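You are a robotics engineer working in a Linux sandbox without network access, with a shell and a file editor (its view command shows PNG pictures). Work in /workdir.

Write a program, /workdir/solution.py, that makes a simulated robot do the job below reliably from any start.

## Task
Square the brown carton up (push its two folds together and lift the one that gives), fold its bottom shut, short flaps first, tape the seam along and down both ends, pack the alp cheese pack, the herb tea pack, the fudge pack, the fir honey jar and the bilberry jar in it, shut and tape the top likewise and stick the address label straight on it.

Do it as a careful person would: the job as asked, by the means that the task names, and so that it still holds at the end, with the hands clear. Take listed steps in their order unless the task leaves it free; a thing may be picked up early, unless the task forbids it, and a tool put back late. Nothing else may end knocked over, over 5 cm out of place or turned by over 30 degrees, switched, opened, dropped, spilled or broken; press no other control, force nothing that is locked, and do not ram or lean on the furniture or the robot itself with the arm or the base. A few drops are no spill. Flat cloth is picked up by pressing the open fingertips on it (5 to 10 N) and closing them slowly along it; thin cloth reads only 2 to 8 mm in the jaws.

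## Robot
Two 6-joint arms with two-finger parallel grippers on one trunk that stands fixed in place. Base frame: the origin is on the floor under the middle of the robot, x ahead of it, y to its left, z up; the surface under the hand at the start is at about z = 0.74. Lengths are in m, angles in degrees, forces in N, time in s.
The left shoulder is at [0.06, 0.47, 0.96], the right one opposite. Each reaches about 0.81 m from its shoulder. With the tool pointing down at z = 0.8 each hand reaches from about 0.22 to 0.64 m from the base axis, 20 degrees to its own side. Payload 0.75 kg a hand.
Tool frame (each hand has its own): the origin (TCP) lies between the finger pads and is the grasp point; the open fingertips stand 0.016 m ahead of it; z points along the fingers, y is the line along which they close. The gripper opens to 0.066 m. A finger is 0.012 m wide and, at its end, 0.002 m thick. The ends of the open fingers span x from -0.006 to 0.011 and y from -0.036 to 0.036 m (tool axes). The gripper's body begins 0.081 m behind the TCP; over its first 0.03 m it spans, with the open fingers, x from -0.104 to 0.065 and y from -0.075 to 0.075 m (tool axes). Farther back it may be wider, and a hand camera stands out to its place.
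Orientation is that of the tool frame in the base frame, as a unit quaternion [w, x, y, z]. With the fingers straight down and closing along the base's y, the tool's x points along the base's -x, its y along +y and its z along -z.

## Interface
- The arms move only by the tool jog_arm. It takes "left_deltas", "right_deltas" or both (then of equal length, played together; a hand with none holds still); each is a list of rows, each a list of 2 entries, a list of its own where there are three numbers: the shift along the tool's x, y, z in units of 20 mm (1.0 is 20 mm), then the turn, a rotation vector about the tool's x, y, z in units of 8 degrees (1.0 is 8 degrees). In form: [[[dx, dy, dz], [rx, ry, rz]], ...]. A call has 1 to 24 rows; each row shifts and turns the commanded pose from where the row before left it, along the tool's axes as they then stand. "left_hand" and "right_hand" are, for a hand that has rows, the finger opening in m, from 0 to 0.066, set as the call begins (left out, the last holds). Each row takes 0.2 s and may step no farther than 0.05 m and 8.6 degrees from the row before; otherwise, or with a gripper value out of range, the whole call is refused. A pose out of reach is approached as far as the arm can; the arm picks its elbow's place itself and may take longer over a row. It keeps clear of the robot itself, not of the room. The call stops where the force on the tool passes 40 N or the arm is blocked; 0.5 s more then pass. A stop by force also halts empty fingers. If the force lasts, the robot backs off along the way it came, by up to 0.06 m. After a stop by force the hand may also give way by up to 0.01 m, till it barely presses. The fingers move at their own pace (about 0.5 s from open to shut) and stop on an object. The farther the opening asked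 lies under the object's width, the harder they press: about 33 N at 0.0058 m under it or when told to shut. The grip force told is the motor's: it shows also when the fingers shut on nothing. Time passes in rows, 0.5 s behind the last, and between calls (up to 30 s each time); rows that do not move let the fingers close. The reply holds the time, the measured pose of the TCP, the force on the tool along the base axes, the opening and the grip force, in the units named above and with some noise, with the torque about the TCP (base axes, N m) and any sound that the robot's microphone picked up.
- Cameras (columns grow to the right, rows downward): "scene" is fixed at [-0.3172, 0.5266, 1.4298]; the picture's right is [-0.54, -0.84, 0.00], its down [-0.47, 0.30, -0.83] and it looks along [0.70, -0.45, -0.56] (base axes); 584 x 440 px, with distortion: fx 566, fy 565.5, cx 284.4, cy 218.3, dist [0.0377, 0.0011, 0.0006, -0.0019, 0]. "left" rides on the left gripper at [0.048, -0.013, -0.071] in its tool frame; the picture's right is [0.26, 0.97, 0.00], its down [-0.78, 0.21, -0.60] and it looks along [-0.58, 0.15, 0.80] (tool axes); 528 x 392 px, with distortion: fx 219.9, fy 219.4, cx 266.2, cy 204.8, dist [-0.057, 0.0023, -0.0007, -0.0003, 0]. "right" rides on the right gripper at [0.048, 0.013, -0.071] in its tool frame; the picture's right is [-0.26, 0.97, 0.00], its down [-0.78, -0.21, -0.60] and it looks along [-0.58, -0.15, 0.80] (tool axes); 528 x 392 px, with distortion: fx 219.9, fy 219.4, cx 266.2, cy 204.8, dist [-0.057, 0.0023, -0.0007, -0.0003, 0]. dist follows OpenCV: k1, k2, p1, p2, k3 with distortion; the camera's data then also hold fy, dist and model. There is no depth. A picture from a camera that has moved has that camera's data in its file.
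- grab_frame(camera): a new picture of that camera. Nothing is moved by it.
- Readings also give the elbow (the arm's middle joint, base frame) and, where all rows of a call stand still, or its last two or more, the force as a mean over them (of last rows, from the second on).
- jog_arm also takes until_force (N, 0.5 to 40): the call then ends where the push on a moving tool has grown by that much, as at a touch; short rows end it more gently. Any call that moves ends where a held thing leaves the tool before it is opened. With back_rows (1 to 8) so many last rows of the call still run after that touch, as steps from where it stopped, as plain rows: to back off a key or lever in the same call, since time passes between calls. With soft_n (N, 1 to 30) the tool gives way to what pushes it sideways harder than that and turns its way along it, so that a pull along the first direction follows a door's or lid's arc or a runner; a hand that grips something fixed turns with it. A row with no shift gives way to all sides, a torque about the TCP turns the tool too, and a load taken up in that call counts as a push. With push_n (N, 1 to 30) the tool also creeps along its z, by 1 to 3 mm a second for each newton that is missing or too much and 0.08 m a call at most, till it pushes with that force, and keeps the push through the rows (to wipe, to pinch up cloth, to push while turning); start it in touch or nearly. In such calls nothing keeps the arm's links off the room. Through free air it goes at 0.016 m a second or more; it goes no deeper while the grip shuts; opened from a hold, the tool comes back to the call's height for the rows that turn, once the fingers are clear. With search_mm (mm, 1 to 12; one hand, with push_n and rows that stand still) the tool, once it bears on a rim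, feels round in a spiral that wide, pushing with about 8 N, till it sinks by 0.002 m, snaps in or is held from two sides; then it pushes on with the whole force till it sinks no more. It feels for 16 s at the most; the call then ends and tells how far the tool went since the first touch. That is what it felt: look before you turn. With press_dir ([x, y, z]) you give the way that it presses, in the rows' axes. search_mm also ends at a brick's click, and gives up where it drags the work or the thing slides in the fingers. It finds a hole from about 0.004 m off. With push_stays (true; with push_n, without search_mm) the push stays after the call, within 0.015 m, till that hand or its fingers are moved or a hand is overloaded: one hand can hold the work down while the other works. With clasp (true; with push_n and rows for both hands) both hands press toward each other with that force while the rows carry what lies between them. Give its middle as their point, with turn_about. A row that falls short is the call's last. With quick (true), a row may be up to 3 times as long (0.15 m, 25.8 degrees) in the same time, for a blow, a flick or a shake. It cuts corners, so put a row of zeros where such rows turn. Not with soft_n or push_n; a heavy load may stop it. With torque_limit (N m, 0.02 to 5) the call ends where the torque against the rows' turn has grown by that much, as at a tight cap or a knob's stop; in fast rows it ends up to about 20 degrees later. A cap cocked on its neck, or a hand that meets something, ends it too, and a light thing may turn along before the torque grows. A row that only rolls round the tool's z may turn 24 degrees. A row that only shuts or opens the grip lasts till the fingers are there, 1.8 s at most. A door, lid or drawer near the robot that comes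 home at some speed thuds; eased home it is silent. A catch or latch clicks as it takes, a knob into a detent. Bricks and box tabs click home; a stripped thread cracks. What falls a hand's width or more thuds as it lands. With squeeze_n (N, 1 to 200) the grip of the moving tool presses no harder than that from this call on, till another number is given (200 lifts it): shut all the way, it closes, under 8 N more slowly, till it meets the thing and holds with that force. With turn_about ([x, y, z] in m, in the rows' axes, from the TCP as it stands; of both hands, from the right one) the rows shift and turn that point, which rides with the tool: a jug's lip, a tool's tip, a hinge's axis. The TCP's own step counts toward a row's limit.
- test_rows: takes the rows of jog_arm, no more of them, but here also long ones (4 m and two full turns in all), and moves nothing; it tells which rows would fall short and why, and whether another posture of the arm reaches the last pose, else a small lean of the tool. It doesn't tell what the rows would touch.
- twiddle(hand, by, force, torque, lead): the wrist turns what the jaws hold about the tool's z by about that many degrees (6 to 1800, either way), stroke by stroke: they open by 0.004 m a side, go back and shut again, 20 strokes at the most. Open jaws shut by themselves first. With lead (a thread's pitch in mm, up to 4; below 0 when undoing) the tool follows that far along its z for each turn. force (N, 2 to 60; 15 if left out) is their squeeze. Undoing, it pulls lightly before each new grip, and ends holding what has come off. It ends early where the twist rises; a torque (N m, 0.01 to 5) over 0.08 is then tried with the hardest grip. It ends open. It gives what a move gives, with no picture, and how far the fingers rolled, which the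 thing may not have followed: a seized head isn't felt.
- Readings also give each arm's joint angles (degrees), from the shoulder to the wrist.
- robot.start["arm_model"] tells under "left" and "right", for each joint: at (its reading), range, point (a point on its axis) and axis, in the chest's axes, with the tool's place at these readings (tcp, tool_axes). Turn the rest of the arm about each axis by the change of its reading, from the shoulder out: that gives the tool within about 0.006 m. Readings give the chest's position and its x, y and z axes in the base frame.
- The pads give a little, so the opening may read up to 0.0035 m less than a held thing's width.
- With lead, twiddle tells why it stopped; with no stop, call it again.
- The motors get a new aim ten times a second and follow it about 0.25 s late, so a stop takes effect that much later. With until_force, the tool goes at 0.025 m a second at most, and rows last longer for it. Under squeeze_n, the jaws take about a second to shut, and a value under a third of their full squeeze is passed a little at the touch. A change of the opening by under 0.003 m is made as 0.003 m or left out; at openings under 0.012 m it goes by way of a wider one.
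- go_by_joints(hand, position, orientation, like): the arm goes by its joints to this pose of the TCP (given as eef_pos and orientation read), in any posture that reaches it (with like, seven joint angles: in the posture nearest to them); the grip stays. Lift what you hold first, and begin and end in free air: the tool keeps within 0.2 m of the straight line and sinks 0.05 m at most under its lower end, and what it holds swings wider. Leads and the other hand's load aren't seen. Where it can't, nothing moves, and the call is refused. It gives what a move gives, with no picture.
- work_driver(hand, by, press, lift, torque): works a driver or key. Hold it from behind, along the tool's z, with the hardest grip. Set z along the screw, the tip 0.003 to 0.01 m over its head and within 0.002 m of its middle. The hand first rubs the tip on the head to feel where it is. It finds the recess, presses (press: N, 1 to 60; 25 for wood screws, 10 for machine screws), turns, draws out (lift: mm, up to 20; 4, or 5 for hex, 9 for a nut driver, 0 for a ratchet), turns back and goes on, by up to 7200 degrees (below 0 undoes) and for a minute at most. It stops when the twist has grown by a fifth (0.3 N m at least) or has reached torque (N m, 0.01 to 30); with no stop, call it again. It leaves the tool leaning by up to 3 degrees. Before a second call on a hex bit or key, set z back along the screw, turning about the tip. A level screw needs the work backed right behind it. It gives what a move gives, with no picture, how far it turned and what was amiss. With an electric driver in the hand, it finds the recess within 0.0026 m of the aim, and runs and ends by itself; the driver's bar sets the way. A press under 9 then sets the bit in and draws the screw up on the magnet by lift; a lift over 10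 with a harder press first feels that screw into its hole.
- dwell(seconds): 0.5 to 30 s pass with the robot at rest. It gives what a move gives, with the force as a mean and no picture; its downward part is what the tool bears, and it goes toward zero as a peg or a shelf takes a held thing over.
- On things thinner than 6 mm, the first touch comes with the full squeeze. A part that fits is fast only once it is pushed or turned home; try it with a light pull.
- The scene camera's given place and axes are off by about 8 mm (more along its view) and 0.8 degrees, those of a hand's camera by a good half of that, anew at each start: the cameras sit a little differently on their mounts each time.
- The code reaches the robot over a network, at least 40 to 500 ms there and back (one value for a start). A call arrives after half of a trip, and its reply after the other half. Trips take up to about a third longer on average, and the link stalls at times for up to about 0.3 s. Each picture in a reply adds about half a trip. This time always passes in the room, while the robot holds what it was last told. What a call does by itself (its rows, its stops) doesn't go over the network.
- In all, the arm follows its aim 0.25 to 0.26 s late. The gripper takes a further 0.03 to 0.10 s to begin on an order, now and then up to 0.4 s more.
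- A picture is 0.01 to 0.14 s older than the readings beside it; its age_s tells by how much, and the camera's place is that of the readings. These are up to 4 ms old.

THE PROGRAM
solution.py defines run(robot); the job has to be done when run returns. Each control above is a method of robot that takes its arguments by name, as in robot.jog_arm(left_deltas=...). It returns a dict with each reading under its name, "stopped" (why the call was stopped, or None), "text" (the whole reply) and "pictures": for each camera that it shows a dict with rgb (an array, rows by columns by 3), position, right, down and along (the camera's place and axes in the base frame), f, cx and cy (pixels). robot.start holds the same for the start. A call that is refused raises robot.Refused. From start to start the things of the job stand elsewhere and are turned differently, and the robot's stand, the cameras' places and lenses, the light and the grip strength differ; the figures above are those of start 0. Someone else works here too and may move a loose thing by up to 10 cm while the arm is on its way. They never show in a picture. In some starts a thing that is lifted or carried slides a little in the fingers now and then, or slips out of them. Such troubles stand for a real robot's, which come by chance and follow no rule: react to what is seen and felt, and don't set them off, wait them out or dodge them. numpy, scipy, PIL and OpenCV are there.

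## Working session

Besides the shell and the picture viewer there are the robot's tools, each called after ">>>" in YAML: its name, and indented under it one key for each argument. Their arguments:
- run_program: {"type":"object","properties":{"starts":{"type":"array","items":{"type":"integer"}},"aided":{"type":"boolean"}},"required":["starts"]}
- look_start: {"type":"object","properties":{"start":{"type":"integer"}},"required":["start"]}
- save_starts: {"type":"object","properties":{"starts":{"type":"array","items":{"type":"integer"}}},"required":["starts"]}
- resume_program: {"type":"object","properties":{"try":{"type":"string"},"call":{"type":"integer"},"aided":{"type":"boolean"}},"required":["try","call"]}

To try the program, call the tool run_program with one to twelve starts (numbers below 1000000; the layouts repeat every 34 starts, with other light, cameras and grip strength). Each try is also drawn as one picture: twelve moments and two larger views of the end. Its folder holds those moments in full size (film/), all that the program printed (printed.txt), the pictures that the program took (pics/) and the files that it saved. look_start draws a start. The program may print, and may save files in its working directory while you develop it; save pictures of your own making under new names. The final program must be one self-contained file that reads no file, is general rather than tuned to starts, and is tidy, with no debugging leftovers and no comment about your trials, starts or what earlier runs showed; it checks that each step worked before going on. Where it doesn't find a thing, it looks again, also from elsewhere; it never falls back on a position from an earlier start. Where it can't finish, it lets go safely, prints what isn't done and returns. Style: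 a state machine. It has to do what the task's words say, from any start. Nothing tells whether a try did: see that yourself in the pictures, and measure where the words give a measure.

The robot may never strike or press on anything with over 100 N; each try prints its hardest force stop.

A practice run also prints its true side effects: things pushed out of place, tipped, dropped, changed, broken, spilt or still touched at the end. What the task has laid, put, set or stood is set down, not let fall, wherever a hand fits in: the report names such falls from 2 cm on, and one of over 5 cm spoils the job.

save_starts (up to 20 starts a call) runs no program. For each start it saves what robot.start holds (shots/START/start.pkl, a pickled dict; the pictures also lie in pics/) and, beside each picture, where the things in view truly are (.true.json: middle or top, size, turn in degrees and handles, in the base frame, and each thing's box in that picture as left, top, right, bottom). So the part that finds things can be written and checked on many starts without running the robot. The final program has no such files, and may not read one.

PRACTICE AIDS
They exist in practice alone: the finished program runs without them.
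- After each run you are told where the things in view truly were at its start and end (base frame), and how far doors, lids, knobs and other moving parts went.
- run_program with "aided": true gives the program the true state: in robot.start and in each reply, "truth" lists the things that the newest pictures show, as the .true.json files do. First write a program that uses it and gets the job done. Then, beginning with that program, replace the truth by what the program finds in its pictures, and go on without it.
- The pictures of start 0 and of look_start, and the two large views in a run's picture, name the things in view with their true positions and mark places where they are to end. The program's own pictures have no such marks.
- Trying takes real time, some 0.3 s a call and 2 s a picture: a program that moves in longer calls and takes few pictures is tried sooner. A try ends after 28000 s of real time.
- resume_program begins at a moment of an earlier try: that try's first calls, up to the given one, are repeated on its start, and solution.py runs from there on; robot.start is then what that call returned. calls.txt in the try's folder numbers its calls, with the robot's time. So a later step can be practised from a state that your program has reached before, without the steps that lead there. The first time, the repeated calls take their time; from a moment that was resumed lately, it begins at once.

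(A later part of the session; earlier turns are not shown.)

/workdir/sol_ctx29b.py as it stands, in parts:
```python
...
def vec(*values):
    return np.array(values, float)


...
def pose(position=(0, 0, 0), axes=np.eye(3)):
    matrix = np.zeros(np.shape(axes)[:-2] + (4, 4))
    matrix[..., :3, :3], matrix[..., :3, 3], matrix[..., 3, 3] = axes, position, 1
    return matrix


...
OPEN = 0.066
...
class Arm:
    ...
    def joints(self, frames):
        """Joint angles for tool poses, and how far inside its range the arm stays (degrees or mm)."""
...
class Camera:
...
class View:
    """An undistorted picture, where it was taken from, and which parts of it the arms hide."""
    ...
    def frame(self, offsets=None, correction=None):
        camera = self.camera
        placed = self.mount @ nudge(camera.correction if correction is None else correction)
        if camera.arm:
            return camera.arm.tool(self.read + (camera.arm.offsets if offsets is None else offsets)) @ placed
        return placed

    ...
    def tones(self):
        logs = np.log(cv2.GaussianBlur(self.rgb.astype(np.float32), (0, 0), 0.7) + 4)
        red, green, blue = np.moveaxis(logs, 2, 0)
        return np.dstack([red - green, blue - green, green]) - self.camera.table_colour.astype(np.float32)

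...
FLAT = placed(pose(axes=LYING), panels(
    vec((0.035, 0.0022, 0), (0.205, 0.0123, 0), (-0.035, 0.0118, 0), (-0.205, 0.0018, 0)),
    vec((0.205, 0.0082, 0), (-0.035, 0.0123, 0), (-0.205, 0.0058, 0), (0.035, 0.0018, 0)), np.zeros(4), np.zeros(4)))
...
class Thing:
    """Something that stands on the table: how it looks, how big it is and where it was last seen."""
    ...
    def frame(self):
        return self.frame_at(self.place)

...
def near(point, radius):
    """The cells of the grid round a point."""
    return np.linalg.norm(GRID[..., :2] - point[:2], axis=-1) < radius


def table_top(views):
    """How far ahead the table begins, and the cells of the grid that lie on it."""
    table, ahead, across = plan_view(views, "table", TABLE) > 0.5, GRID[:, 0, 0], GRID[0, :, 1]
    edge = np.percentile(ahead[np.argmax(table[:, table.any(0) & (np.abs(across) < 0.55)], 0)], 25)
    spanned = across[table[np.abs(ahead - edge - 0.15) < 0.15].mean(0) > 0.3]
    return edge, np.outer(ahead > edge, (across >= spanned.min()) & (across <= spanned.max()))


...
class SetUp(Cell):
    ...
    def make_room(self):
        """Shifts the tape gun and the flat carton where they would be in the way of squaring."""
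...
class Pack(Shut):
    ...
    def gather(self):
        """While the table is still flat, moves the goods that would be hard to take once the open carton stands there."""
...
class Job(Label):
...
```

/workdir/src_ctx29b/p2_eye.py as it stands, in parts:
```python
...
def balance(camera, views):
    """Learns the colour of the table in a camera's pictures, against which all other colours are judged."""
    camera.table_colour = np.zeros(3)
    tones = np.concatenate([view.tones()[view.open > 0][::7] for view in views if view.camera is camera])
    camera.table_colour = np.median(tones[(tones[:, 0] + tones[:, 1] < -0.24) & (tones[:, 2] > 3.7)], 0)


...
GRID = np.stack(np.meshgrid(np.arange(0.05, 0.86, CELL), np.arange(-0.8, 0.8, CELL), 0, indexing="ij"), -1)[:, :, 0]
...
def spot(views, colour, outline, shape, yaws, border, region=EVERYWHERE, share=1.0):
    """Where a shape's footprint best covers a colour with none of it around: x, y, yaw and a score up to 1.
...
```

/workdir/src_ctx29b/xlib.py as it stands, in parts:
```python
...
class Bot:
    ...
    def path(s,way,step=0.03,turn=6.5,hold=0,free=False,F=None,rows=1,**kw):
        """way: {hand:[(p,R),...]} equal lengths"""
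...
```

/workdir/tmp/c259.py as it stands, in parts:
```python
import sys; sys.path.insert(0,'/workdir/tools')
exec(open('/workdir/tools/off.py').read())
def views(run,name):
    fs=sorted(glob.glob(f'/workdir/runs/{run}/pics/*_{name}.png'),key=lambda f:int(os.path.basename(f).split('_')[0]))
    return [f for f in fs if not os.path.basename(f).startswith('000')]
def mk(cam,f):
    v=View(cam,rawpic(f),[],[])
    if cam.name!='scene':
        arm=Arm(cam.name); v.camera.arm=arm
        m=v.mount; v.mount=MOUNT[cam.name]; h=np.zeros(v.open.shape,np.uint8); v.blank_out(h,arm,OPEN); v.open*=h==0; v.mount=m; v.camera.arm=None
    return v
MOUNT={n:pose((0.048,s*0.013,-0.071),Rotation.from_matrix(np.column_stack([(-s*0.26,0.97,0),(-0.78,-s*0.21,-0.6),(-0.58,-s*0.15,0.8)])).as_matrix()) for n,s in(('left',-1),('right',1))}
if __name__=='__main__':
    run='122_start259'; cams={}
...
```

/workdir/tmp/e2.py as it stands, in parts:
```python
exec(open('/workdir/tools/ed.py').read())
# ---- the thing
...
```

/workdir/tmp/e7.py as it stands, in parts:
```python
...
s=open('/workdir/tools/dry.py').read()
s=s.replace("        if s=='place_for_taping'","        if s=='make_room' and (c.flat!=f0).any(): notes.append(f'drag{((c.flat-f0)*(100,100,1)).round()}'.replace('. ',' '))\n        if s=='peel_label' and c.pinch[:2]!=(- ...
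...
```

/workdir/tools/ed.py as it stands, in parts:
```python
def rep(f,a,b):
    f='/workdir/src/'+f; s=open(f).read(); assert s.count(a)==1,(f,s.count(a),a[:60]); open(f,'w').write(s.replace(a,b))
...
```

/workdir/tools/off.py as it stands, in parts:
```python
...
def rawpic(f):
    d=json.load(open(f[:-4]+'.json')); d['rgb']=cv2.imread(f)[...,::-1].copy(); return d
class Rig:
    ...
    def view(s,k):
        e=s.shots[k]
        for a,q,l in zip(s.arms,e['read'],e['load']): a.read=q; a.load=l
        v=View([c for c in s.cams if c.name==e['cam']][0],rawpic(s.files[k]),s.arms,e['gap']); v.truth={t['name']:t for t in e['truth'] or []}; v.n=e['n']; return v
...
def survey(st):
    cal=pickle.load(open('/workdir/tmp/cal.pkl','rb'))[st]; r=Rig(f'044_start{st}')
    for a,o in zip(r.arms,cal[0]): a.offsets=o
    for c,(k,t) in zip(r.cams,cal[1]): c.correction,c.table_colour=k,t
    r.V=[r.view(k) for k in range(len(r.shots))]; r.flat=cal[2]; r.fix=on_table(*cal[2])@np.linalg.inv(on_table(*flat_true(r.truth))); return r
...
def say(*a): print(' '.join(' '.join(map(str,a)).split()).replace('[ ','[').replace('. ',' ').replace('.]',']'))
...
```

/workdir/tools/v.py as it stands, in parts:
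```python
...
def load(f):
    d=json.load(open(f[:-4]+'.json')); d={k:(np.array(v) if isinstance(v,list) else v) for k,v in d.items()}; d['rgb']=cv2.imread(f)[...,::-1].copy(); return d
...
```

View /workdir/tmp/m.png

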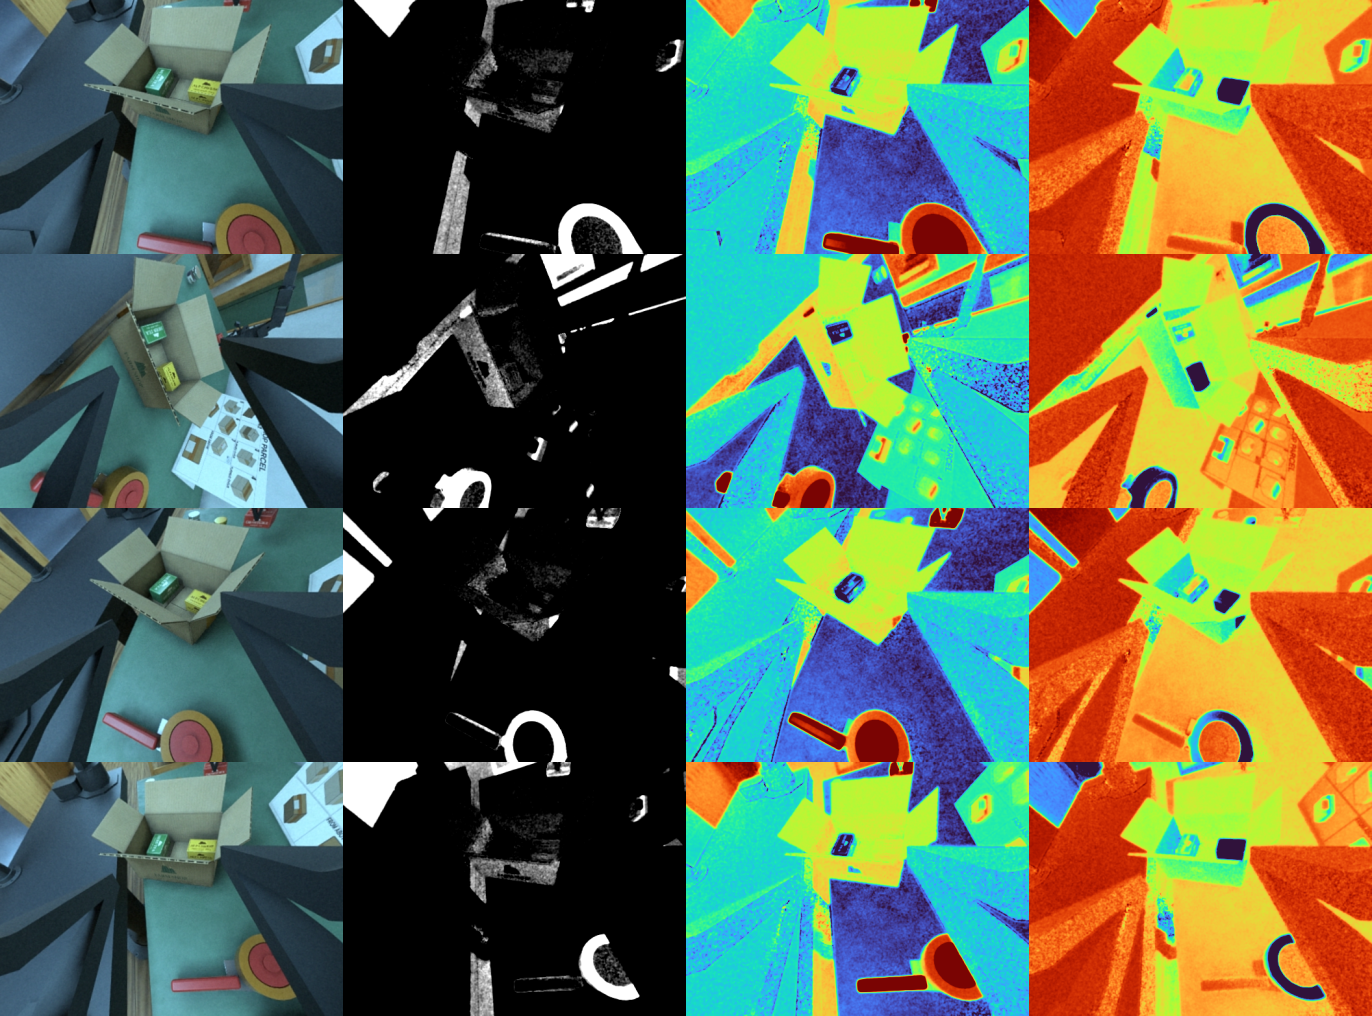

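View /workdir/tmp/m2.png

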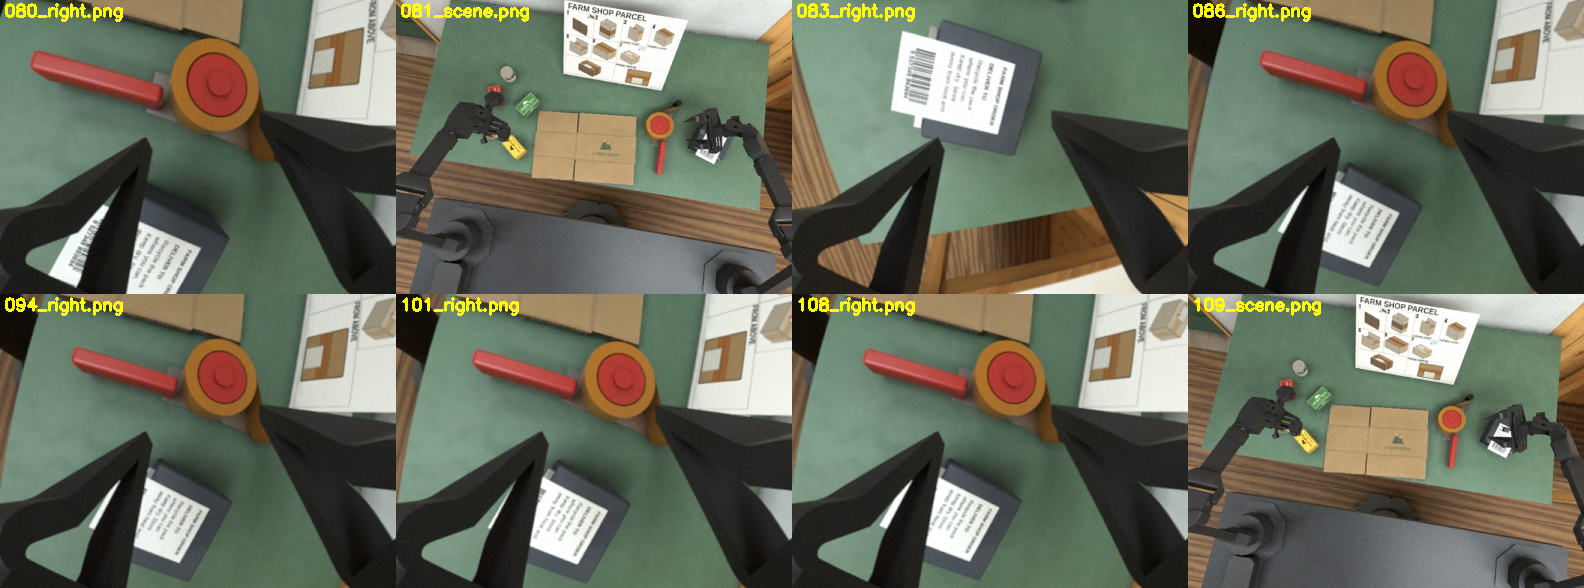

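```bash
cd /workdir; sed -n 1,150p src/p1_arm.py | grep -v '^$' | sed -n 1,135p; sed -n '/^def calibrate/,/^class Thing/p' src/p3_things.py; cat runs/122_start291/pics/080_right.json | tr -d ' \n' | cut -c1-700; ls shots | tr '\n' ' '
```

```text
# ---------------------------------------------------------------- the arms
UPPER_ARM, FOREARM, HAND, ELBOW_BEND = 0.30594, 0.3, 0.2, 11.31
WRIST_REACH = 0.601
# The wrist stays bent to one side, because rows can't pass through its straight position.
JOINT_LOW = vec(-168, -98, 8, -168, 10, -168)
JOINT_HIGH = vec(168, 66, 172, 168, 121, 168)
JOINT_LEVER = np.radians(vec(0.5, 0.5, 0.4, 0.2, 0.2, 0.12))
JOINT_FRICTION = vec(0.1, 0.95, 0.48, 0.15, 0.15, 0.1)
JOINT_STIFFNESS = vec(160, 170, 150, 70, 45, 6)
FINGERTIP = 0.016
OPEN = 0.066
DOWN = axes_from(-Z, Y)
FINGER_RINGS = vec(0.001, 0.011, 0.023, 0.038, 0.055, 0.075)
TIP_BALLS = 12
HAND_BALLS = np.array([(0, y, -0.092, 0.02) for y in (-0.058, -0.03, 0, 0.03, 0.058)]
                      + [(0.05, y, -0.086, 0.017) for y in (-0.012, 0.012)]
                      + [(-0.082, 0, -0.12, 0.03), (-0.04, 0, -0.125, 0.026)]
                      + [(0, 0, z, 0.036) for z in (-0.128, -0.165, -0.2)])
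NO_LOAD = np.zeros((0, 4))
ROBOT_BLOCKS = [Block.spanning((-0.3, -0.64, 0.6), (0.18, 0.64, 0.83)),
                Block.spanning((-0.26, -0.06, 0.8), (-0.14, 0.06, 1.8))]
def at_tip(point, axes):
    """The tool pose with the fingertips at a point."""
    return pose(point - FINGERTIP * axes[:, 2], axes)
def leaning(degrees, toward):
    """Tool axes, pointing down but for a lean toward an azimuth, the jaws closing in the plane of the lean."""
    return spin(Z, toward + 90) @ spin(X, degrees) @ DOWN
class Arm:
    """One arm: its kinematics, its shape and what it was last told."""
    def __init__(self, name):
        self.name = name
        self.mirror = -1 if name == "left" else 1
        self.shoulder = vec(0.06, -0.47 * self.mirror, 0.96)
        self.offsets = np.zeros(6)      # true joint angles less their readings
        self.read = np.zeros(6)         # the joint angles that the motors report
        self.aim = np.zeros(6)          # the true joint angles wanted
        self.sent = np.zeros(6)         # the command that is to bring them about
        self.drift = np.zeros(6)        # the way that each joint last moved
        self.push = np.zeros(3)         # the force that the hand is to exert
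        self.push_point = FINGERTIP * Z
        self.gap = OPEN
        self.shunned = []               # joint angles at which the robot would not go on
        self.hold()
    def hold(self, frame=pose(axes=DOWN), balls=NO_LOAD, weight=0.0, max_tilt=120):
        """Notes what the hand holds: its frame in the tool's, balls round it, its weight and how far its z may tip."""
        self.load = np.c_[carry(frame, balls[:, :3]), balls[:, 3]]
        self.weight, self.upward, self.max_tilt = weight, frame[:3, 2], max_tilt
    def chain(self, q):
        """The elbow, the wrist, and the axes of the base, the forearm and the tool."""
        base = spin(Z, self.mirror * q[..., 0])
        elbow = self.shoulder + UPPER_ARM * (base @ spin(Y, q[..., 1] + ELBOW_BEND))[..., 2]
        fore = base @ spin(Y, q[..., 1] + q[..., 2])
        tool = fore @ spin(Z, self.mirror * q[..., 3]) @ spin(Y, q[..., 4]) @ spin(Z, self.mirror * q[..., 5])
        return elbow, elbow + FOREARM * fore[..., 2], base, fore, tool
    def tool(self, q):
        _, wrist, _, _, axes = self.chain(q)
        return pose(wrist + HAND * axes[..., 2], axes)
    def joints(self, frames):
        """Joint angles for tool poses, and how far inside its range the arm stays (degrees or mm)."""
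        frames = np.asarray(frames)
        span = frames[..., :3, 3] - HAND * frames[..., :3, 2] - self.shoulder
        reach = np.linalg.norm(span, axis=-1)
        fold = np.degrees(np.arccos(np.clip(
            (reach ** 2 - UPPER_ARM ** 2 - FOREARM ** 2) / (2 * UPPER_ARM * FOREARM), -1, 1)))
        upper = np.degrees(np.arccos(span[..., 2] / reach)
                           - np.arctan2(FOREARM * sin(fold), UPPER_ARM + FOREARM * cos(fold)))
        m = np.swapaxes(spin(Z, azimuth(span)) @ spin(Y, upper + fold), -1, -2) @ frames[..., :3, :3]
        q = np.stack([self.mirror * azimuth(span), upper - ELBOW_BEND, fold + ELBOW_BEND,
                      self.mirror * azimuth(m[..., :, 2]), np.degrees(np.arccos(np.clip(m[..., 2, 2], -1, 1))),
                      self.mirror * np.degrees(np.arctan2(m[..., 2, 1], -m[..., 2, 0]))], -1)
        return q, np.minimum(np.minimum(q - JOINT_LOW, JOINT_HIGH - q).min(-1), 1000 * (WRIST_REACH - reach))
    def drawn_in(self, frame):
        """A tool pose, shifted toward the shoulder as far as is needed to bring it well within reach."""
        span = frame[:3, 3] - HAND * frame[:3, 2] - self.shoulder
        return shifted(frame, -unit(span) * max(np.linalg.norm(span) + 0.012 - WRIST_REACH, 0))
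    def leaned_in(self, frame, lever):
        """A tool pose, leaned toward the shoulder about a point so far below it, as is needed to bring it well within reach."""
        foot = frame[:3, 3] - lever * Z
        poses = pose(foot, spin(np.cross(Z, self.shoulder - foot), np.arange(16))) @ shifted(frame, -foot)
        return poses[np.argmax(np.minimum(self.joints(poses)[1], 12))]
    def give(self, q, force):
        """How far the joints yield when the hand exerts a force."""
        elbow, wrist, base, fore, tool = self.chain(q)
        point = wrist + tool @ (HAND * Z + self.push_point)
        axes = [self.mirror * Z, base[:, 1], base[:, 1], self.mirror * fore[:, 2],
                (fore @ spin(Z, self.mirror * q[3]))[:, 1], self.mirror * tool[:, 2]]
        pivots = np.array([self.shoulder, self.shoulder, elbow, wrist, wrist, wrist])
        return np.degrees(np.cross(axes, point - pivots) @ force / JOINT_STIFFNESS)
    def hand_balls(self, gap, load):
        """Balls (x, y, z, radius) that fill the hand and its load, in the tool frame, fingertips first."""
        radius = np.minimum(0.001 + 0.195 * FINGER_RINGS, 0.012)
        width = np.minimum(0.006 + 0.39 * FINGER_RINGS, 0.03) - radius
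        fingers = [(a * w, b * (gap / 2 + r), FINGERTIP - d, r)
                   for d, r, w in zip(FINGER_RINGS, radius, width) for a in (-1, 1) for b in (-1, 1)]
        return np.vstack([fingers, HAND_BALLS, load])
    def balls(self, q, gap=None, load=None):
        """Centres and radii of balls that fill the arm, for each row of joint angles. The upper arm's come last."""
        hand = self.hand_balls(self.gap if gap is None else gap, self.load if load is None else load)
        elbow, wrist, _, _, tool = self.chain(np.atleast_2d(q))
        centres = [wrist[:, None] + (hand[:, :3] + HAND * Z) @ np.swapaxes(tool, 1, 2),
                   wrist[:, None] + vec(0.15, 0.3, 0.45, 0.6, 0.8)[:, None] * (elbow - wrist)[:, None],
                   elbow[:, None] + vec(0, 0.25, 0.5, 0.75, 1)[:, None] * (self.shoulder - elbow)[:, None],
                   np.broadcast_to(self.shoulder - 0.08 * Z, (len(tool), 1, 3))]
        return np.concatenate(centres, 1), np.r_[hand[:, 3], [0.038] * 5, 0.055, 0.045, 0.045, 0.045, 0.08, 0.1]
    def apart(self, q, other, gap=None):
        """The room left to the balls of the other arm, for each row of joint angles."""
        centres, radii = self.balls(q, gap)
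        distances = np.linalg.norm(centres[:, :, None] - other[0][:, None], axis=-1)
        return (distances - radii[:, None] - other[1]).min((1, 2)) - 0.008
    def rooms(self, q, blocks, other=None, gap=None, touching=False):
        """The room between the arm and each obstacle, for each row of joint angles.
        other holds the balls of the other arm. With touching, the fingertips and the load don't count.
        """
        centres, radii = self.balls(q, gap)
        moving = np.arange(len(radii) - 6)
        if touching:
            moving = np.r_[TIP_BALLS:len(moving) - 5 - len(self.load), moving[-5:]]
        points, sizes = centres[:, moving], radii[moving]
        room = [(block.distance(points) - sizes).min(1) for block in blocks + ROBOT_BLOCKS]
        room.append((points[..., 2] - TABLE - sizes).min(1))
        own = np.linalg.norm(points[:, :-5, None] - centres[:, None, -5:], axis=-1)
        room.append((own - sizes[:-5, None] - radii[-5:]).min((1, 2)) - 0.008)
        if other is not None:
            room.append(self.apart(q, other, gap))
        return np.array(room)
    def clearance(self, *arguments):
        return self.rooms(*arguments).min(0)
def calibrate(views, cameras, guess):
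    """Finds the flat carton, and with it the errors of the arms' readings and of the cameras' places."""
    def share(camera, values):
        first = 3 + 12 * cameras.index(camera)
        return values[first:first + 6], values[first + 6:first + 12]

    spread = [0.03, 0.03, 5]
    for camera in cameras:
        spread += [3] * 6 + [0.003] * 3 + [0.4] * 3 if camera.arm else [1e-3] * 6 + [0.006] * 3 + [0.6] * 3
    result = fit(views, lambda values: placed(on_table(*values[:3]), FLAT), "card",
                 np.r_[guess, np.zeros(12 * len(cameras))], spread, reach=0.06,
                 place=lambda view, values: view.frame(*share(view.camera, values)))
    for camera in cameras:
        offsets, camera.correction = share(camera, result.values)
        if camera.arm:
            camera.arm.offsets = offsets
    return result


TOPPLED = pose((-0.0245, 0, 0.0255), spin(Y, 90))       # a jar's frame when it lies on its side, its lid toward x
HANDLE = 0.0345                                         # where the handle's middle lies across the tape gun
OVERTURNED = pose((0, 2 * HANDLE, 0.056), spin(X, 180))     # the tape gun's frame when it lies upside down


@dataclass(eq=False)
class Thing:
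{"position":[0.5344,-0.2594,0.9759],"right":[0.9451,0.2139,0.2472],"down":[0.2155,-0.9763,0.0204],"along":[0.2456,0.034,-0.9688],"f":219.9,"cx":266.2,"cy":204.8,"fy":219.4,"dist":[-0.057,0.0023,-0.0007,-0.0003,0],"model":"radial","age_s":0.027}
0 1 10 11 12 13 14 15 16 17 18 19 2 20 21 22 23 24 25 26 27 28 29 3 30 31 32 33 4 5 6 7 8 9 
```

```bash
cd /workdir; sed -n '/^def flat_of/,$p' src/p3_things.py; ls runs/122_start291/pics | grep png | head -36 | tr '\n' ' '
```

```text
def flat_of(carton):
    """Where the lying carton would be if it were folded flat."""
    middle = carry(carton.frame, (FOLD - 0.12 - HALF_WIDTH * cos(carton.shear)) * X)
    return vec(*middle[:2], azimuth(-carton.frame[:3, 2]))


def calibrate(views, cameras, guess):
    """Finds the flat carton, and with it the errors of the arms' readings and of the cameras' places."""
    def share(camera, values):
        first = 3 + 12 * cameras.index(camera)
        return values[first:first + 6], values[first + 6:first + 12]

    spread = [0.03, 0.03, 5]
    for camera in cameras:
        spread += [3] * 6 + [0.003] * 3 + [0.4] * 3 if camera.arm else [1e-3] * 6 + [0.006] * 3 + [0.6] * 3
    result = fit(views, lambda values: placed(on_table(*values[:3]), FLAT), "card",
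                 np.r_[guess, np.zeros(12 * len(cameras))], spread, reach=0.06,
                 place=lambda view, values: view.frame(*share(view.camera, values)))
    for camera in cameras:
        offsets, camera.correction = share(camera, result.values)
        if camera.arm:
            camera.arm.offsets = offsets
    return result


TOPPLED = pose((-0.0245, 0, 0.0255), spin(Y, 90))       # a jar's frame when it lies on its side, its lid toward x
HANDLE = 0.0345                                         # where the handle's middle lies across the tape gun
OVERTURNED = pose((0, 2 * HANDLE, 0.056), spin(X, 180))     # the tape gun's frame when it lies upside down


@dataclass(eq=False)
class Thing:
    """Something that stands on the table: how it looks, how big it is and where it was last seen."""
    name: str
    colour: str
    face: np.ndarray        # the level part of it that has this colour
    shape: np.ndarray
    low: np.ndarray         # two corners of a cuboid round it
    high: np.ndarray
    yaws: range
    outline: str = "anything"
    parts: tuple = ()       # smaller cuboids that fit it better
    squeeze: float = 15.0   # how hard it may be gripped
    place: np.ndarray = None
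    slipped: bool = False   # whether it has fallen from a hand, and may have come to rest in any way
    toppled: bool = False

    @property
    def is_jar(self):
        return len(self.yaws) == 1

    def frame_at(self, place):
        return on_table(*place) @ (TOPPLED if self.toppled else np.eye(4))

    @property
    def frame(self):
        return self.frame_at(self.place)

    @property
    def block(self):
        return Block.spanning(self.low, self.high, self.frame)

    @property
    def centre(self):
        return self.block.frame[:3, 3]

    @property
    def blocks(self):
        return [Block.spanning(low, high, self.frame) for low, high in self.parts] or [self.block]

    def moved(self, move):
        """The thing after a shift, and a turn about its middle."""
        swing = spin(Z, self.place[2]) - spin(Z, self.place[2] + move[2])
        return replace(self, place=self.place + move + swing @ (self.low + self.high) / 2)

    def fitted(self, views, guess, hiders):
        return fit(views, lambda values: placed(on_table(*values), self.shape), self.outline, guess,
                   (0.015, 0.015, 1e-3 if self.is_jar else 15), 0.012, 0.005, hiders, creases=True)

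    def find(self, views, region, hiders=(), least=0.55):
        """Looks for the thing over some cells of the grid and keeps its place. Tells whether it showed well enough."""
        best = least
        for outline, share in dict.fromkeys(((self.outline, 1), (self.colour, 1), (self.outline, 0.4))):
            cells = region
            for _ in range(3):
                *guess, score = spot(views, self.colour, outline, self.face, self.yaws, 0.015, cells, share)
                if score < 0.15:
                    break
                result = self.fitted(views, guess, hiders)
                if result.support + score / 2 > best:
                    best, self.place = result.support + score / 2, result.values
                if best > 1.02:
                    return True
                cells = cells & ~near(vec(*guess), 0.04)
        return best > least

    def find_toppled(self, views, region, hiders):
        """Tells whether a jar shows on its side, and keeps its place then. The lid's rim has its colour, the neck has not."""
        def tint(frame, height):
            points = carry(frame, [0.025 * heading(angle) + height * Z for angle in range(135, 226, 9)])
            like, clear = np.concatenate([view.seen(self.colour, points) for view in views], 1)
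            return like @ clear / (clear.sum() + 3)

        centre = spot(views, "anything", "anything", disc(0, 0, 0.035, 0.027), [0], 0.015, region)[:2]
        best, self.toppled = 0.88, False
        for yaw in range(0, 360, 30):
            result = fit(views, lambda values: placed(on_table(*values) @ TOPPLED, self.shape), "anything", (*centre, yaw),
                         (0.015, 0.015, 15), 0.012, 0.005, hiders, creases=True)
            frame = on_table(*result.values) @ TOPPLED
            score = result.support + tint(frame, 0.0445) - tint(frame, 0.034)
            if score > best:
                best, self.place, self.toppled = score, result.values, True
        say('toppled', self.toppled, round(best, 2), self.place)
        return self.toppled


def pack(name, colour, length, width, height):
    low, high = vec(-length / 2, -width / 2, 0), vec(length / 2, width / 2, height)
    return Thing(name, colour, plate(low, high), cuboid(low, high), low, high, range(-90, 90, 10), squeeze=5.5)


def jar(name, colour):
    return Thing(name, colour, disc(0, 0, 0.049, 0.025), np.concatenate([cylinder(0.0255, 0.004, 0.049), disc(0, 0, 0.004, 0.0255)]),
                 vec(-0.026, -0.026, 0), vec(0.026, 0.026, 0.049), range(1))


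def goods():
    return [pack("alp cheese pack", "yellow", 0.085, 0.052, 0.042), pack("herb tea pack", "green", 0.09, 0.05, 0.045),
            pack("fudge pack", "red", 0.08, 0.048, 0.032), jar("fir honey jar", "yellow"), jar("bilberry jar", "white")]


# The tape gun's frame has its origin on the side plate at the nose, z along the roller and x from the handle to the nose.
ROLL, ROLLER, ROLLER_RADIUS = vec(-0.112, 0.061, 0), vec(-0.006, 0.001, 0.029), 0.012
GUN = np.concatenate([
    cuboid((-0.294, 0.0235, 0.012), (-0.165, 0.0445, 0.046)),
    placed(pose(ROLL), cylinder(0.0545, 0.004, 0.054)), placed(pose(ROLL), disc(0, 0, 0.004, 0.0545)),
    placed(pose(ROLLER), cylinder(ROLLER_RADIUS, -0.026, 0.027)), disc(*ROLLER[:2], 0.002, ROLLER_RADIUS),
    [((-0.06, 0.075, 0.005), (0.043, -0.08, 0), (0, 0, 0.048)),                 # the tape on its way to the roller
     ((-0.186, 0.075, 0.002), (0.106, 0, 0), (0, -0.058, 0)),                   # the side plate
     ((-0.003, 0.01, 0.002), (-0.077, 0.065, 0), (-0.1, 0, 0)),
     ((-0.186, 0.017, 0.002), (0.18, -0.02, 0), (0, 0.013, 0))]])
GUN_PARTS = (((-0.296, 0.022, 0), (-0.165, 0.047, 0.047)), ((-0.167, 0.01, 0), (-0.057, 0.095, 0.058)),
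             ((-0.146, 0.005, 0), (-0.078, 0.116, 0.058)), ((-0.08, -0.015, 0), (0.015, 0.045, 0.058)))


class TapeGun(Thing):
    """It lies on its side plate, unless a fall has overturned it."""

    def frame_at(self, place):
        return on_table(*place) @ (OVERTURNED if self.toppled else np.eye(4))

    def find_toppled(self, views, region, hiders):
        """Tells whether it shows upside down, and keeps its place then. The side plate then hides most of the roll's red hub."""
        face = np.concatenate([plate((-0.294, 0.023), (-0.186, 0.045, 0.046)), plate((-0.137, -0.028), (-0.087, -0.006, 0.046))])
        twin = replace(self, face=face, shape=placed(OVERTURNED, self.shape), yaws=range(-90, 91, 4))
        twin.find(views, region, hiders)
        result = twin.fitted(views, twin.place, hiders)
        hub = carry(on_table(*result.values), np.linspace(vec(-0.135, 0.04, 0.055), vec(-0.09, 0.04, 0.055), 8))
        red, clear = np.concatenate([view.seen("red", hub) for view in views], 1)
        self.toppled = result.support - red @ clear / (clear.sum() + 1) > 0.58
        say('overturned', self.toppled, round(result.support, 2), round(red @ clear / (clear.sum() + 1), 2), result.values)
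        if self.toppled:
            self.place = result.values
        return self.toppled


def tape_gun():
    face = np.concatenate([plate((-0.294, 0.023), (-0.165, 0.045, 0.05)), disc(*ROLL[:2], 0.05, 0.048)])
    return TapeGun("tape gun", "red", face, GUN, vec(-0.296, -0.015, 0), vec(0.015, 0.117, 0.058), range(-60, 61, 4),
                   parts=GUN_PARTS)


# The label's frame has x along the label, from its free end toward the feeder's back.
FEEDER = 0.075
LABEL = plate((-0.057, -0.038), (0.057, 0.038, 0))


def address_label():
    face = placed(pose(FEEDER * Z), LABEL)
    return Thing("address label", "white", face, face, vec(-0.035, -0.062, 0), vec(0.087, 0.062, FEEDER),
                 range(-60, 61, 6), "white")


def near(point, radius):
    """The cells of the grid round a point."""
    return np.linalg.norm(GRID[..., :2] - point[:2], axis=-1) < radius


def table_top(views):
    """How far ahead the table begins, and the cells of the grid that lie on it."""
    table, ahead, across = plan_view(views, "table", TABLE) > 0.5, GRID[:, 0, 0], GRID[0, :, 1]
    edge = np.percentile(ahead[np.argmax(table[:, table.any(0) & (np.abs(across) < 0.55)], 0)], 25)
    spanned = across[table[np.abs(ahead - edge - 0.15) < 0.15].mean(0) > 0.3]
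    return edge, np.outer(ahead > edge, (across >= spanned.min()) & (across <= spanned.max()))


def leaflet_block(views, beyond):
    """The room that the leaflet takes up at the back of the table, found from the largest patch of white there."""
    white = np.uint8((plan_view(views, "white", TABLE + 0.005) > 0.5) & (GRID[..., 0] > beyond) & (np.abs(GRID[..., 1]) < 0.45))
    patches = cv2.connectedComponents(white)[1]
    largest = np.bincount(patches[white > 0], minlength=1).argmax()
    cells = GRID[cv2.morphologyEx(white * (patches == largest), cv2.MORPH_OPEN, np.ones((1, 17))) > 0]
    foot = cells[:, 0].min() if len(cells) else GRID[-1, 0, 0]
    return Block.spanning((0, -0.36, -0.1), (0.2, 0.36, 0.31), pose((foot - 0.01, 0, TABLE), spin(Y, 22)))
000_left.png 000_right.png 000_scene.png 006_left.png 007_right.png 010_left.png 011_right.png 012_scene.png 014_left.png 015_right.png 018_left.png 019_right.png 021_left.png 022_right.png 023_scene.png 025_left.png 026_right.png 029_left.png 030_right.png 034_left.png 035_right.png 036_scene.png 038_left.png 039_right.png 042_left.png 043_right.png 045_left.png 046_right.png 047_scene.png 050_left.png 051_scene.png 053_left.png 054_scene.png 056_left.png 057_scene.png 059_left.png 
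```

```bash
cd /workdir; cat > tmp/replay.py <<'E'
"""replay the survey of a final-build run from its pictures"""
import sys; sys.path.insert(0,'/workdir/tools')
exec(open('/workdir/tools/off.py').read())
def replay(run,verbose=True):
    st=int(run.split('start')[1]); d=f'/workdir/runs/{run}/pics'
    fs=[f for f in sorted(glob.glob(d+'/*.png'),key=lambda f:int(os.path.basename(f).split('_')[0])) if not os.path.basename(f).startswith('000')]
    start=pickle.load(open('/workdir/shots/0/start.pkl','rb'))
    c=Job(types.SimpleNamespace(start=start,Refused=KeyError)); M={a:c.fields[a].mount.copy() for a in c.arms}
    def read(arm,f):
        p=json.load(open(f[:-4]+'.json')); F=pose(p['position'],Rotation.from_matrix(np.column_stack([p['right'],p['down'],p['along']])).as_matrix())
        arm.read=arm.joints(F@np.linalg.inv(M[arm]))[0]; arm.aim=arm.read+arm.offsets
    c.k=0; c.all=[]
    def snap(*names):
        mine=fs[c.k:c.k+len(names)]; c.k+=len(names)
        assert all(n in f for n,f in zip(names,map(os.path.basename,mine))),(names,mine)
        for a in c.arms:
            for f in mine:
                if a.name in os.path.basename(f): read(a,f)
        V=[View(c.cameras[n],rawpic(f),c.arms,[OPEN,OPEN]) for n,f in zip(names,mine)]; c.all+=V
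        return V
    c.snap=snap; c.travel=lambda *a:None; c.fs=fs
    return c
if __name__=='__main__':
    import traceback
    c=replay(sys.argv[1]); _cal=calibrate
    def calibrate(v,cams,g):
        r=_cal(v,cams,g); say('guess',vec(*g),'->',r.values[:3],round(r.support,2),[k.table_colour for k in cams],[a.offsets for a in c.arms],[k.correction for k in cams]); return r
    _f=Thing.find
    def find(s,*a,**k):
        r=_f(s,*a,**k); say(' find',s.name,r,s.place); return r
    Thing.find=find
    try:
        c.survey(); say('edge',c.edge,'leaflet',c.fixed[0].frame[:3,3],c.flat)
        if len(sys.argv)>2: c.gather(); c.make_room()
    except Exception: traceback.print_exc(limit=-6)
    say(c.k,c.fs[c.k])
E
(time python3 tmp/replay.py 122_start291 x) 2>&1 | cut -c1-420 | tail -60 & python3 - <<'E' > tmp/o259.txt 2>&1
import sys; sys.argv=['x']; __name__='y'
exec(open('/workdir/tmp/c259.py').read())
run='122_start259'; cam=Camera('right'); fs=views(run,'right')
ims=[]
for f in fs[:11]+fs[40::25]:
    v=mk(cam,f); t=v.tones()[v.open>0][::5]; t=t[t[:,2]>3.7]
    H,xe,ye=np.histogram2d(t[:,0],t[:,1],np.arange(-1,0.5,0.02)); H=cv2.GaussianBlur(H,(0,0),1)
    P=[(round(xe[i]+.01,2),round(ye[j]+.01,2),int(H[i,j])) for i,j in np.argwhere((H==cv2.dilate(H,np.ones((7,7))))&(H>30))]
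    print(os.path.basename(f),[tuple(map(float,p)) for p in P])
E
wait; cat tmp/o259.txt
```

```text
Traceback (most recent call last):
  File "<string>", line 1342, in find_lying
  File "<string>", line 1300, in look_round
  File "<string>", line 1292, in look
  File "<string>", line 1283, in vantage
  File "<string>", line 1249, in choose
  File "<string>", line 1245, in ranked
NoWay: the right arm has no way to get there
guess [0.175 0.595 0 ] -> [0.173 0.617 0.414] 0.47 [array([-0.222, -0.2 , 4.924], dtype=float32), array([-0.228, -0.193, 5.001], dtype=float32), array([-0.224, -0.2 , 4.871], dtype=float32)] [array([0.563, -3.143, 1.653, -2.404, -0.723, -0.815]), array([-0.529, -0.828, 3.598, 1.974, -2.318, 1.355])] [array([-0.001, 0.002, -0.001, -0.144, -0.078, -0.017]), array([0 , 0 , -0 , -0.022, 0.037, 0.052]), array([0 , -0.002,
find bilberry jar False None
find bilberry jar True [0.714 0.483 0 ]
find fir honey jar False None
find fir honey jar True [0.458 0.499 -0 ]
find fudge pack False None
find fudge pack True [0.621 0.516 24.835]
find herb tea pack False None
find herb tea pack True [0.598 0.375 -32.981]
find alp cheese pack False None
find alp cheese pack True [0.413 0.391 51.603]
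find tape gun False None
find tape gun True [0.703 -0.229 -0.55 ]
find address label False None
find address label True [0.537 -0.356 -17.704]
find bilberry jar False [0.714 0.483 0 ]
find bilberry jar True [0.714 0.473 0 ]
find fir honey jar False [0.458 0.499 -0 ]
find fir honey jar True [0.459 0.492 0 ]
find fudge pack False [0.621 0.516 24.835]
find fudge pack True [0.621 0.507 20.036]
find herb tea pack True [0.603 0.359 -38.436]
find alp cheese pack True [0.412 0.387 50.622]
find tape gun True [0.689 -0.242 -3.669]
find address label True [0.518 -0.362 -21.913]
edge 0.31999999999999984 leaflet [0.892 0 0.8 ] [0.173 0.617 0.414]
find tape gun True [0.684 -0.245 -5.061]
52 /workdir/runs/122_start291/pics/094_right.png

real	1m42.659s
user	2m6.607s
sys	0m1.079s
006_right.png [(-0.57, -0.01, 574.0), (-0.35, 0.15, 461.0), (-0.15, -0.13, 701.0)]
009_right.png [(-0.57, -0.01, 563.0), (-0.33, 0.11, 359.0), (-0.15, -0.15, 557.0)]
013_right.png [(-0.57, -0.01, 323.0), (-0.33, 0.03, 289.0), (-0.15, -0.15, 838.0)]
017_right.png [(-0.57, -0.01, 445.0), (-0.39, 0.21, 305.0), (-0.33, 0.13, 263.0), (-0.29, 0.01, 55.0), (-0.15, -0.15, 832.0)]
020_right.png [(-0.55, 0.01, 600.0), (-0.37, 0.21, 117.0), (-0.33, -0.01, 46.0), (-0.33, 0.11, 64.0), (-0.09, -0.09, 185.0)]
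024_right.png [(-0.57, -0.03, 573.0), (-0.41, 0.23, 149.0), (-0.31, 0.01, 169.0), (-0.15, -0.13, 236.0)]
028_right.png [(-0.55, 0.01, 357.0), (-0.35, 0.19, 169.0), (-0.15, -0.13, 880.0)]
033_right.png [(-0.57, -0.01, 550.0), (-0.37, 0.21, 584.0), (-0.15, -0.13, 678.0)]
037_right.png [(-0.57, -0.01, 431.0), (-0.35, 0.19, 178.0), (-0.15, -0.13, 639.0), (-0.03, -0.35, 140.0)]
041_right.png [(-0.57, -0.03, 558.0), (-0.33, 0.15, 68.0), (-0.15, -0.13, 624.0), (-0.03, -0.33, 69.0)]
044_right.png [(-0.57, -0.01, 466.0), (-0.41, 0.23, 92.0), (-0.35, 0.01, 67.0), (-0.31, 0.13, 189.0), (-0.15, -0.13, 498.0)]
328_right.png [(-0.57, -0.01, 470.0), (-0.35, 0.21, 256.0), (-0.17, -0.09, 138.0), (-0.11, -0.21, 258.0), (-0.03, -0.35, 130.0)]
```

```bash
cd /workdir; cat > tmp/bal.py <<'E'
import sys; __name__='y'
exec(open('/workdir/tmp/c259.py').read())
cv2.setNumThreads(1)
runs=sorted(os.path.basename(d) for r in sys.argv[2:] for d in glob.glob(f'/workdir/runs/{r}_start*'))
out={}
for run in runs:
    for n in('left','right','scene'):
        cam=Camera(n); fs=views(run,n)[:11 if n!='scene' else 4]
        t=np.concatenate([(lambda v:v.tones()[v.open>0][::29])(mk(cam,f)) for f in fs]); out[run,n]=t
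pickle.dump(out,open(sys.argv[1],'wb'))
E
(time (OMP_NUM_THREADS=1 python3 tmp/bal.py tmp/b1.pkl 122 116 & OMP_NUM_THREADS=1 python3 tmp/bal.py tmp/b2.pkl 121 113; wait)) 2>&1 | tail -4
cat > tmp/bal2.py <<'E'
import pickle,numpy as np
np.set_printoptions(precision=3,suppress=True)
D={**pickle.load(open('/workdir/tmp/b1.pkl','rb')),**pickle.load(open('/workdir/tmp/b2.pkl','rb'))}
rows=[]
for k,t in D.items():
    t=t[t[:,2]>3.7]; s=t[:,0]+t[:,1]
    old=np.median(t[s<-0.24],0); new=np.median(t[s<np.percentile(s,8)+0.15],0)
    m=new.copy()
    for _ in range(5): sel=np.abs(t[:,:2]-m[:2]).max(1)<0.09; m=np.median(t[sel],0)
    rows.append((np.abs(old-new)[:2].max(),k,old,new,m,sel.mean()))
rows.sort(key=lambda r:-r[0])
for r in rows[:12]: print(r[1],*r[2:5],round(r[5],2))
print(len(rows),'median diff',np.median([r[2]-r[3] for r in rows],0),np.percentile([np.abs(r[2]-r[3]) for r in rows],90,axis=0))
print('new-mode worst',sorted([(round(float(np.abs(r[3]-r[4])[:2].max()),3),r[1]) for r in rows])[-4:])
print('share min',sorted([(round(float(r[5]),2),r[1]) for r in rows])[:4])
S=np.array([r[4] for r in rows]); print(S.min(0),S.max(0),np.sort(S[:,0]+S[:,1])[[0,1,2,-3,-2,-1]])
E
python3 tmp/bal2.py
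```

```text
real	0m22.057s
user	0m39.310s
sys	0m1.947s
('122_start259', 'right') [-0.415 -0.035  4.911] [-0.561 -0.016  4.834] [-0.561 -0.011  4.844] 0.36
('121_start252', 'right') [-0.195 -0.232  4.977] [-0.202 -0.233  4.974] [-0.202 -0.227  4.988] 0.38
('121_start257', 'right') [-0.244 -0.191  4.87 ] [-0.252 -0.188  4.872] [-0.254 -0.183  4.887] 0.31
('113_start232', 'left') [-0.194 -0.256  4.939] [-0.201 -0.252  4.934] [-0.202 -0.247  4.947] 0.35
('116_start244', 'right') [-0.206 -0.237  4.992] [-0.212 -0.237  4.986] [-0.213 -0.232  4.996] 0.32
('122_start267', 'right') [-0.184 -0.26   4.827] [-0.19  -0.26   4.818] [-0.191 -0.255  4.839] 0.31
('122_start267', 'left') [-0.191 -0.242  4.915] [-0.197 -0.242  4.894] [-0.197 -0.237  4.903] 0.37
('121_start258', 'scene') [-0.232 -0.223  4.717] [-0.237 -0.218  4.703] [-0.238 -0.217  4.703] 0.19
('121_start258', 'right') [-0.13  -0.279  4.723] [-0.136 -0.28   4.711] [-0.135 -0.273  4.734] 0.39
('122_start262', 'right') [-0.203 -0.219  4.829] [-0.208 -0.221  4.821] [-0.209 -0.213  4.84 ] 0.37
('122_start266', 'right') [-0.208 -0.224  4.897] [-0.214 -0.224  4.89 ] [-0.215 -0.219  4.91 ] 0.38
('122_start264', 'right') [-0.232 -0.184  4.954] [-0.237 -0.185  4.944] [-0.237 -0.176  4.961] 0.37
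144 median diff [0.001 0.    0.001] [0.005 0.001 0.009]
new-mode worst [(0.008, ('113_start228', 'left')), (0.008, ('121_start251', 'left')), (0.008, ('122_start262', 'right')), (0.008, ('122_start264', 'right'))]
share min [(0.15, ('121_start246', 'scene')), (0.19, ('113_start229', 'scene')), (0.19, ('116_start236', 'scene')), (0.19, ('116_start241', 'scene'))]
[-0.561 -0.305  4.325] [-0.115 -0.011  5.298] [-0.571 -0.479 -0.467 -0.345 -0.338 -0.329]
```

```bash
cd /workdir; cat > tmp/e30.py <<'E'
exec(open('/workdir/tools/ed.py').read())
rep('p2_eye.py','''    """Learns the colour of the table in a camera's pictures, against which all other colours are judged."""
''','''    """Learns the colour of the table in a camera's pictures, against which all other colours are judged.

    Whatever the camera's cast, the table is the greenest of the large things in view.
    """
''')
rep('p2_eye.py','''    camera.table_colour = np.median(tones[(tones[:, 0] + tones[:, 1] < -0.24) & (tones[:, 2] > 3.7)], 0)
''','''    lit = tones[tones[:, 2] > 3.7]
    greenness = -lit[:, 0] - lit[:, 1]
    camera.table_colour = np.median(lit[greenness > np.percentile(greenness, 92) - 0.15], 0)
''')
E
python3 tmp/e30.py
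cat > tmp/sp.py <<'E'
import sys; A=sys.argv[1:]; __name__='y'
exec(open('/workdir/tmp/replay.py').read()); cv2.setNumThreads(1)
for run in sorted(os.path.basename(d) for r in A for d in glob.glob(f'/workdir/runs/{r}*')):
    c=replay(run); V=[]
    for k in range(11): V+=c.snap('left','right',*['scene']*(k%3==1))
    for cam in c.cameras.values(): balance(cam,V)
    edge,table=table_top(V); ys=GRID[table][:,1]
    a=spot(V,'card','card',FLAT,range(-50,51,5),0.03); b=spot(V,'card','card',FLAT,range(-50,51,5),0.03,table); o=spot(V,'card','card',FLAT,range(-50,51,5),0.03,table&~near(b,0.2))
    say(run[4:],'SAME' if np.allclose(a,b) else a,b,'next',round(o[3],2),'edge',round(edge,2),round(ys.min(),2),round(ys.max(),2))
E
(time (OMP_NUM_THREADS=1 python3 tmp/sp.py 122_start > tmp/s1.txt & OMP_NUM_THREADS=1 python3 tmp/sp.py 121_start > tmp/s2.txt; wait)) 2>&1 | tail -4; cat tmp/s1.txt tmp/s2.txt
```

```text
real	1m9.311s
user	2m10.058s
sys	0m5.025s
start259 SAME [0.39 -0.06 5 0.661] next 0.31 edge 0.23 -0.77 0.67
start260 SAME [0.35 0.035 15 0.724] next 0.33 edge 0.21 -0.64 0.76
start262 SAME [0.43 -0.015 10 0.597] next 0.36 edge 0.23 -0.67 0.72
start263 SAME [0.435 0.065 -5 0.717] next 0.37 edge 0.21 -0.63 0.76
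start264 SAME [0.44 -0.05 5 0.805] next 0.37 edge 0.22 -0.78 0.62
start265 SAME [0.345 -0.12 5 0.763] next 0.35 edge 0.2 -0.77 0.61
start266 SAME [0.34 0.065 10 0.715] next 0.34 edge 0.19 -0.61 0.8
start267 SAME [0.47 -0.08 5 0.705] next 0.36 edge 0.27 -0.8 0.61
start268 SAME [0.37 -0.055 5 0.714] next 0.32 edge 0.2 -0.76 0.64
start269 SAME [0.43 -0.11 -10 0.613] next 0.33 edge 0.26 -0.77 0.6
start270 SAME [0.47 0.045 5 0.701] next 0.36 edge 0.28 -0.65 0.73
start291 [0.175 0.595 0 0.607] [0.46 0.11 10 0.605] next 0.32 edge 0.32 -0.59 0.8
start246 SAME [0.35 -0.115 30 0.704] next 0.37 edge 0.2 -0.78 0.59
start247 SAME [0.415 -0.095 0 0.741] next 0.4 edge 0.22 -0.78 0.62
start248 SAME [0.475 -0.095 0 0.72 ] next 0.4 edge 0.28 -0.75 0.61
start249 SAME [0.5 -0.08 10 0.67] next 0.32 edge 0.21 -0.76 0.65
start250 SAME [0.36 -0.05 5 0.761] next 0.33 edge 0.2 -0.72 0.63
start251 SAME [0.42 -0.03 5 0.711] next 0.33 edge 0.2 -0.73 0.68
start252 SAME [0.42 0.11 0 0.744] next 0.37 edge 0.23 -0.61 0.76
start253 SAME [0.43 0.005 0 0.73 ] next 0.36 edge 0.23 -0.67 0.74
start255 SAME [0.435 -0.04 25 0.668] next 0.36 edge 0.26 -0.77 0.65
start256 SAME [0.38 0.11 -15 0.739] next 0.3 edge 0.21 -0.65 0.74
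start257 SAME [0.465 0.1 5 0.593] next 0.27 edge 0.32 -0.6 0.69
start258 SAME [0.45 0.105 -10 0.726] next 0.31 edge 0.22 -0.6 0.78
```

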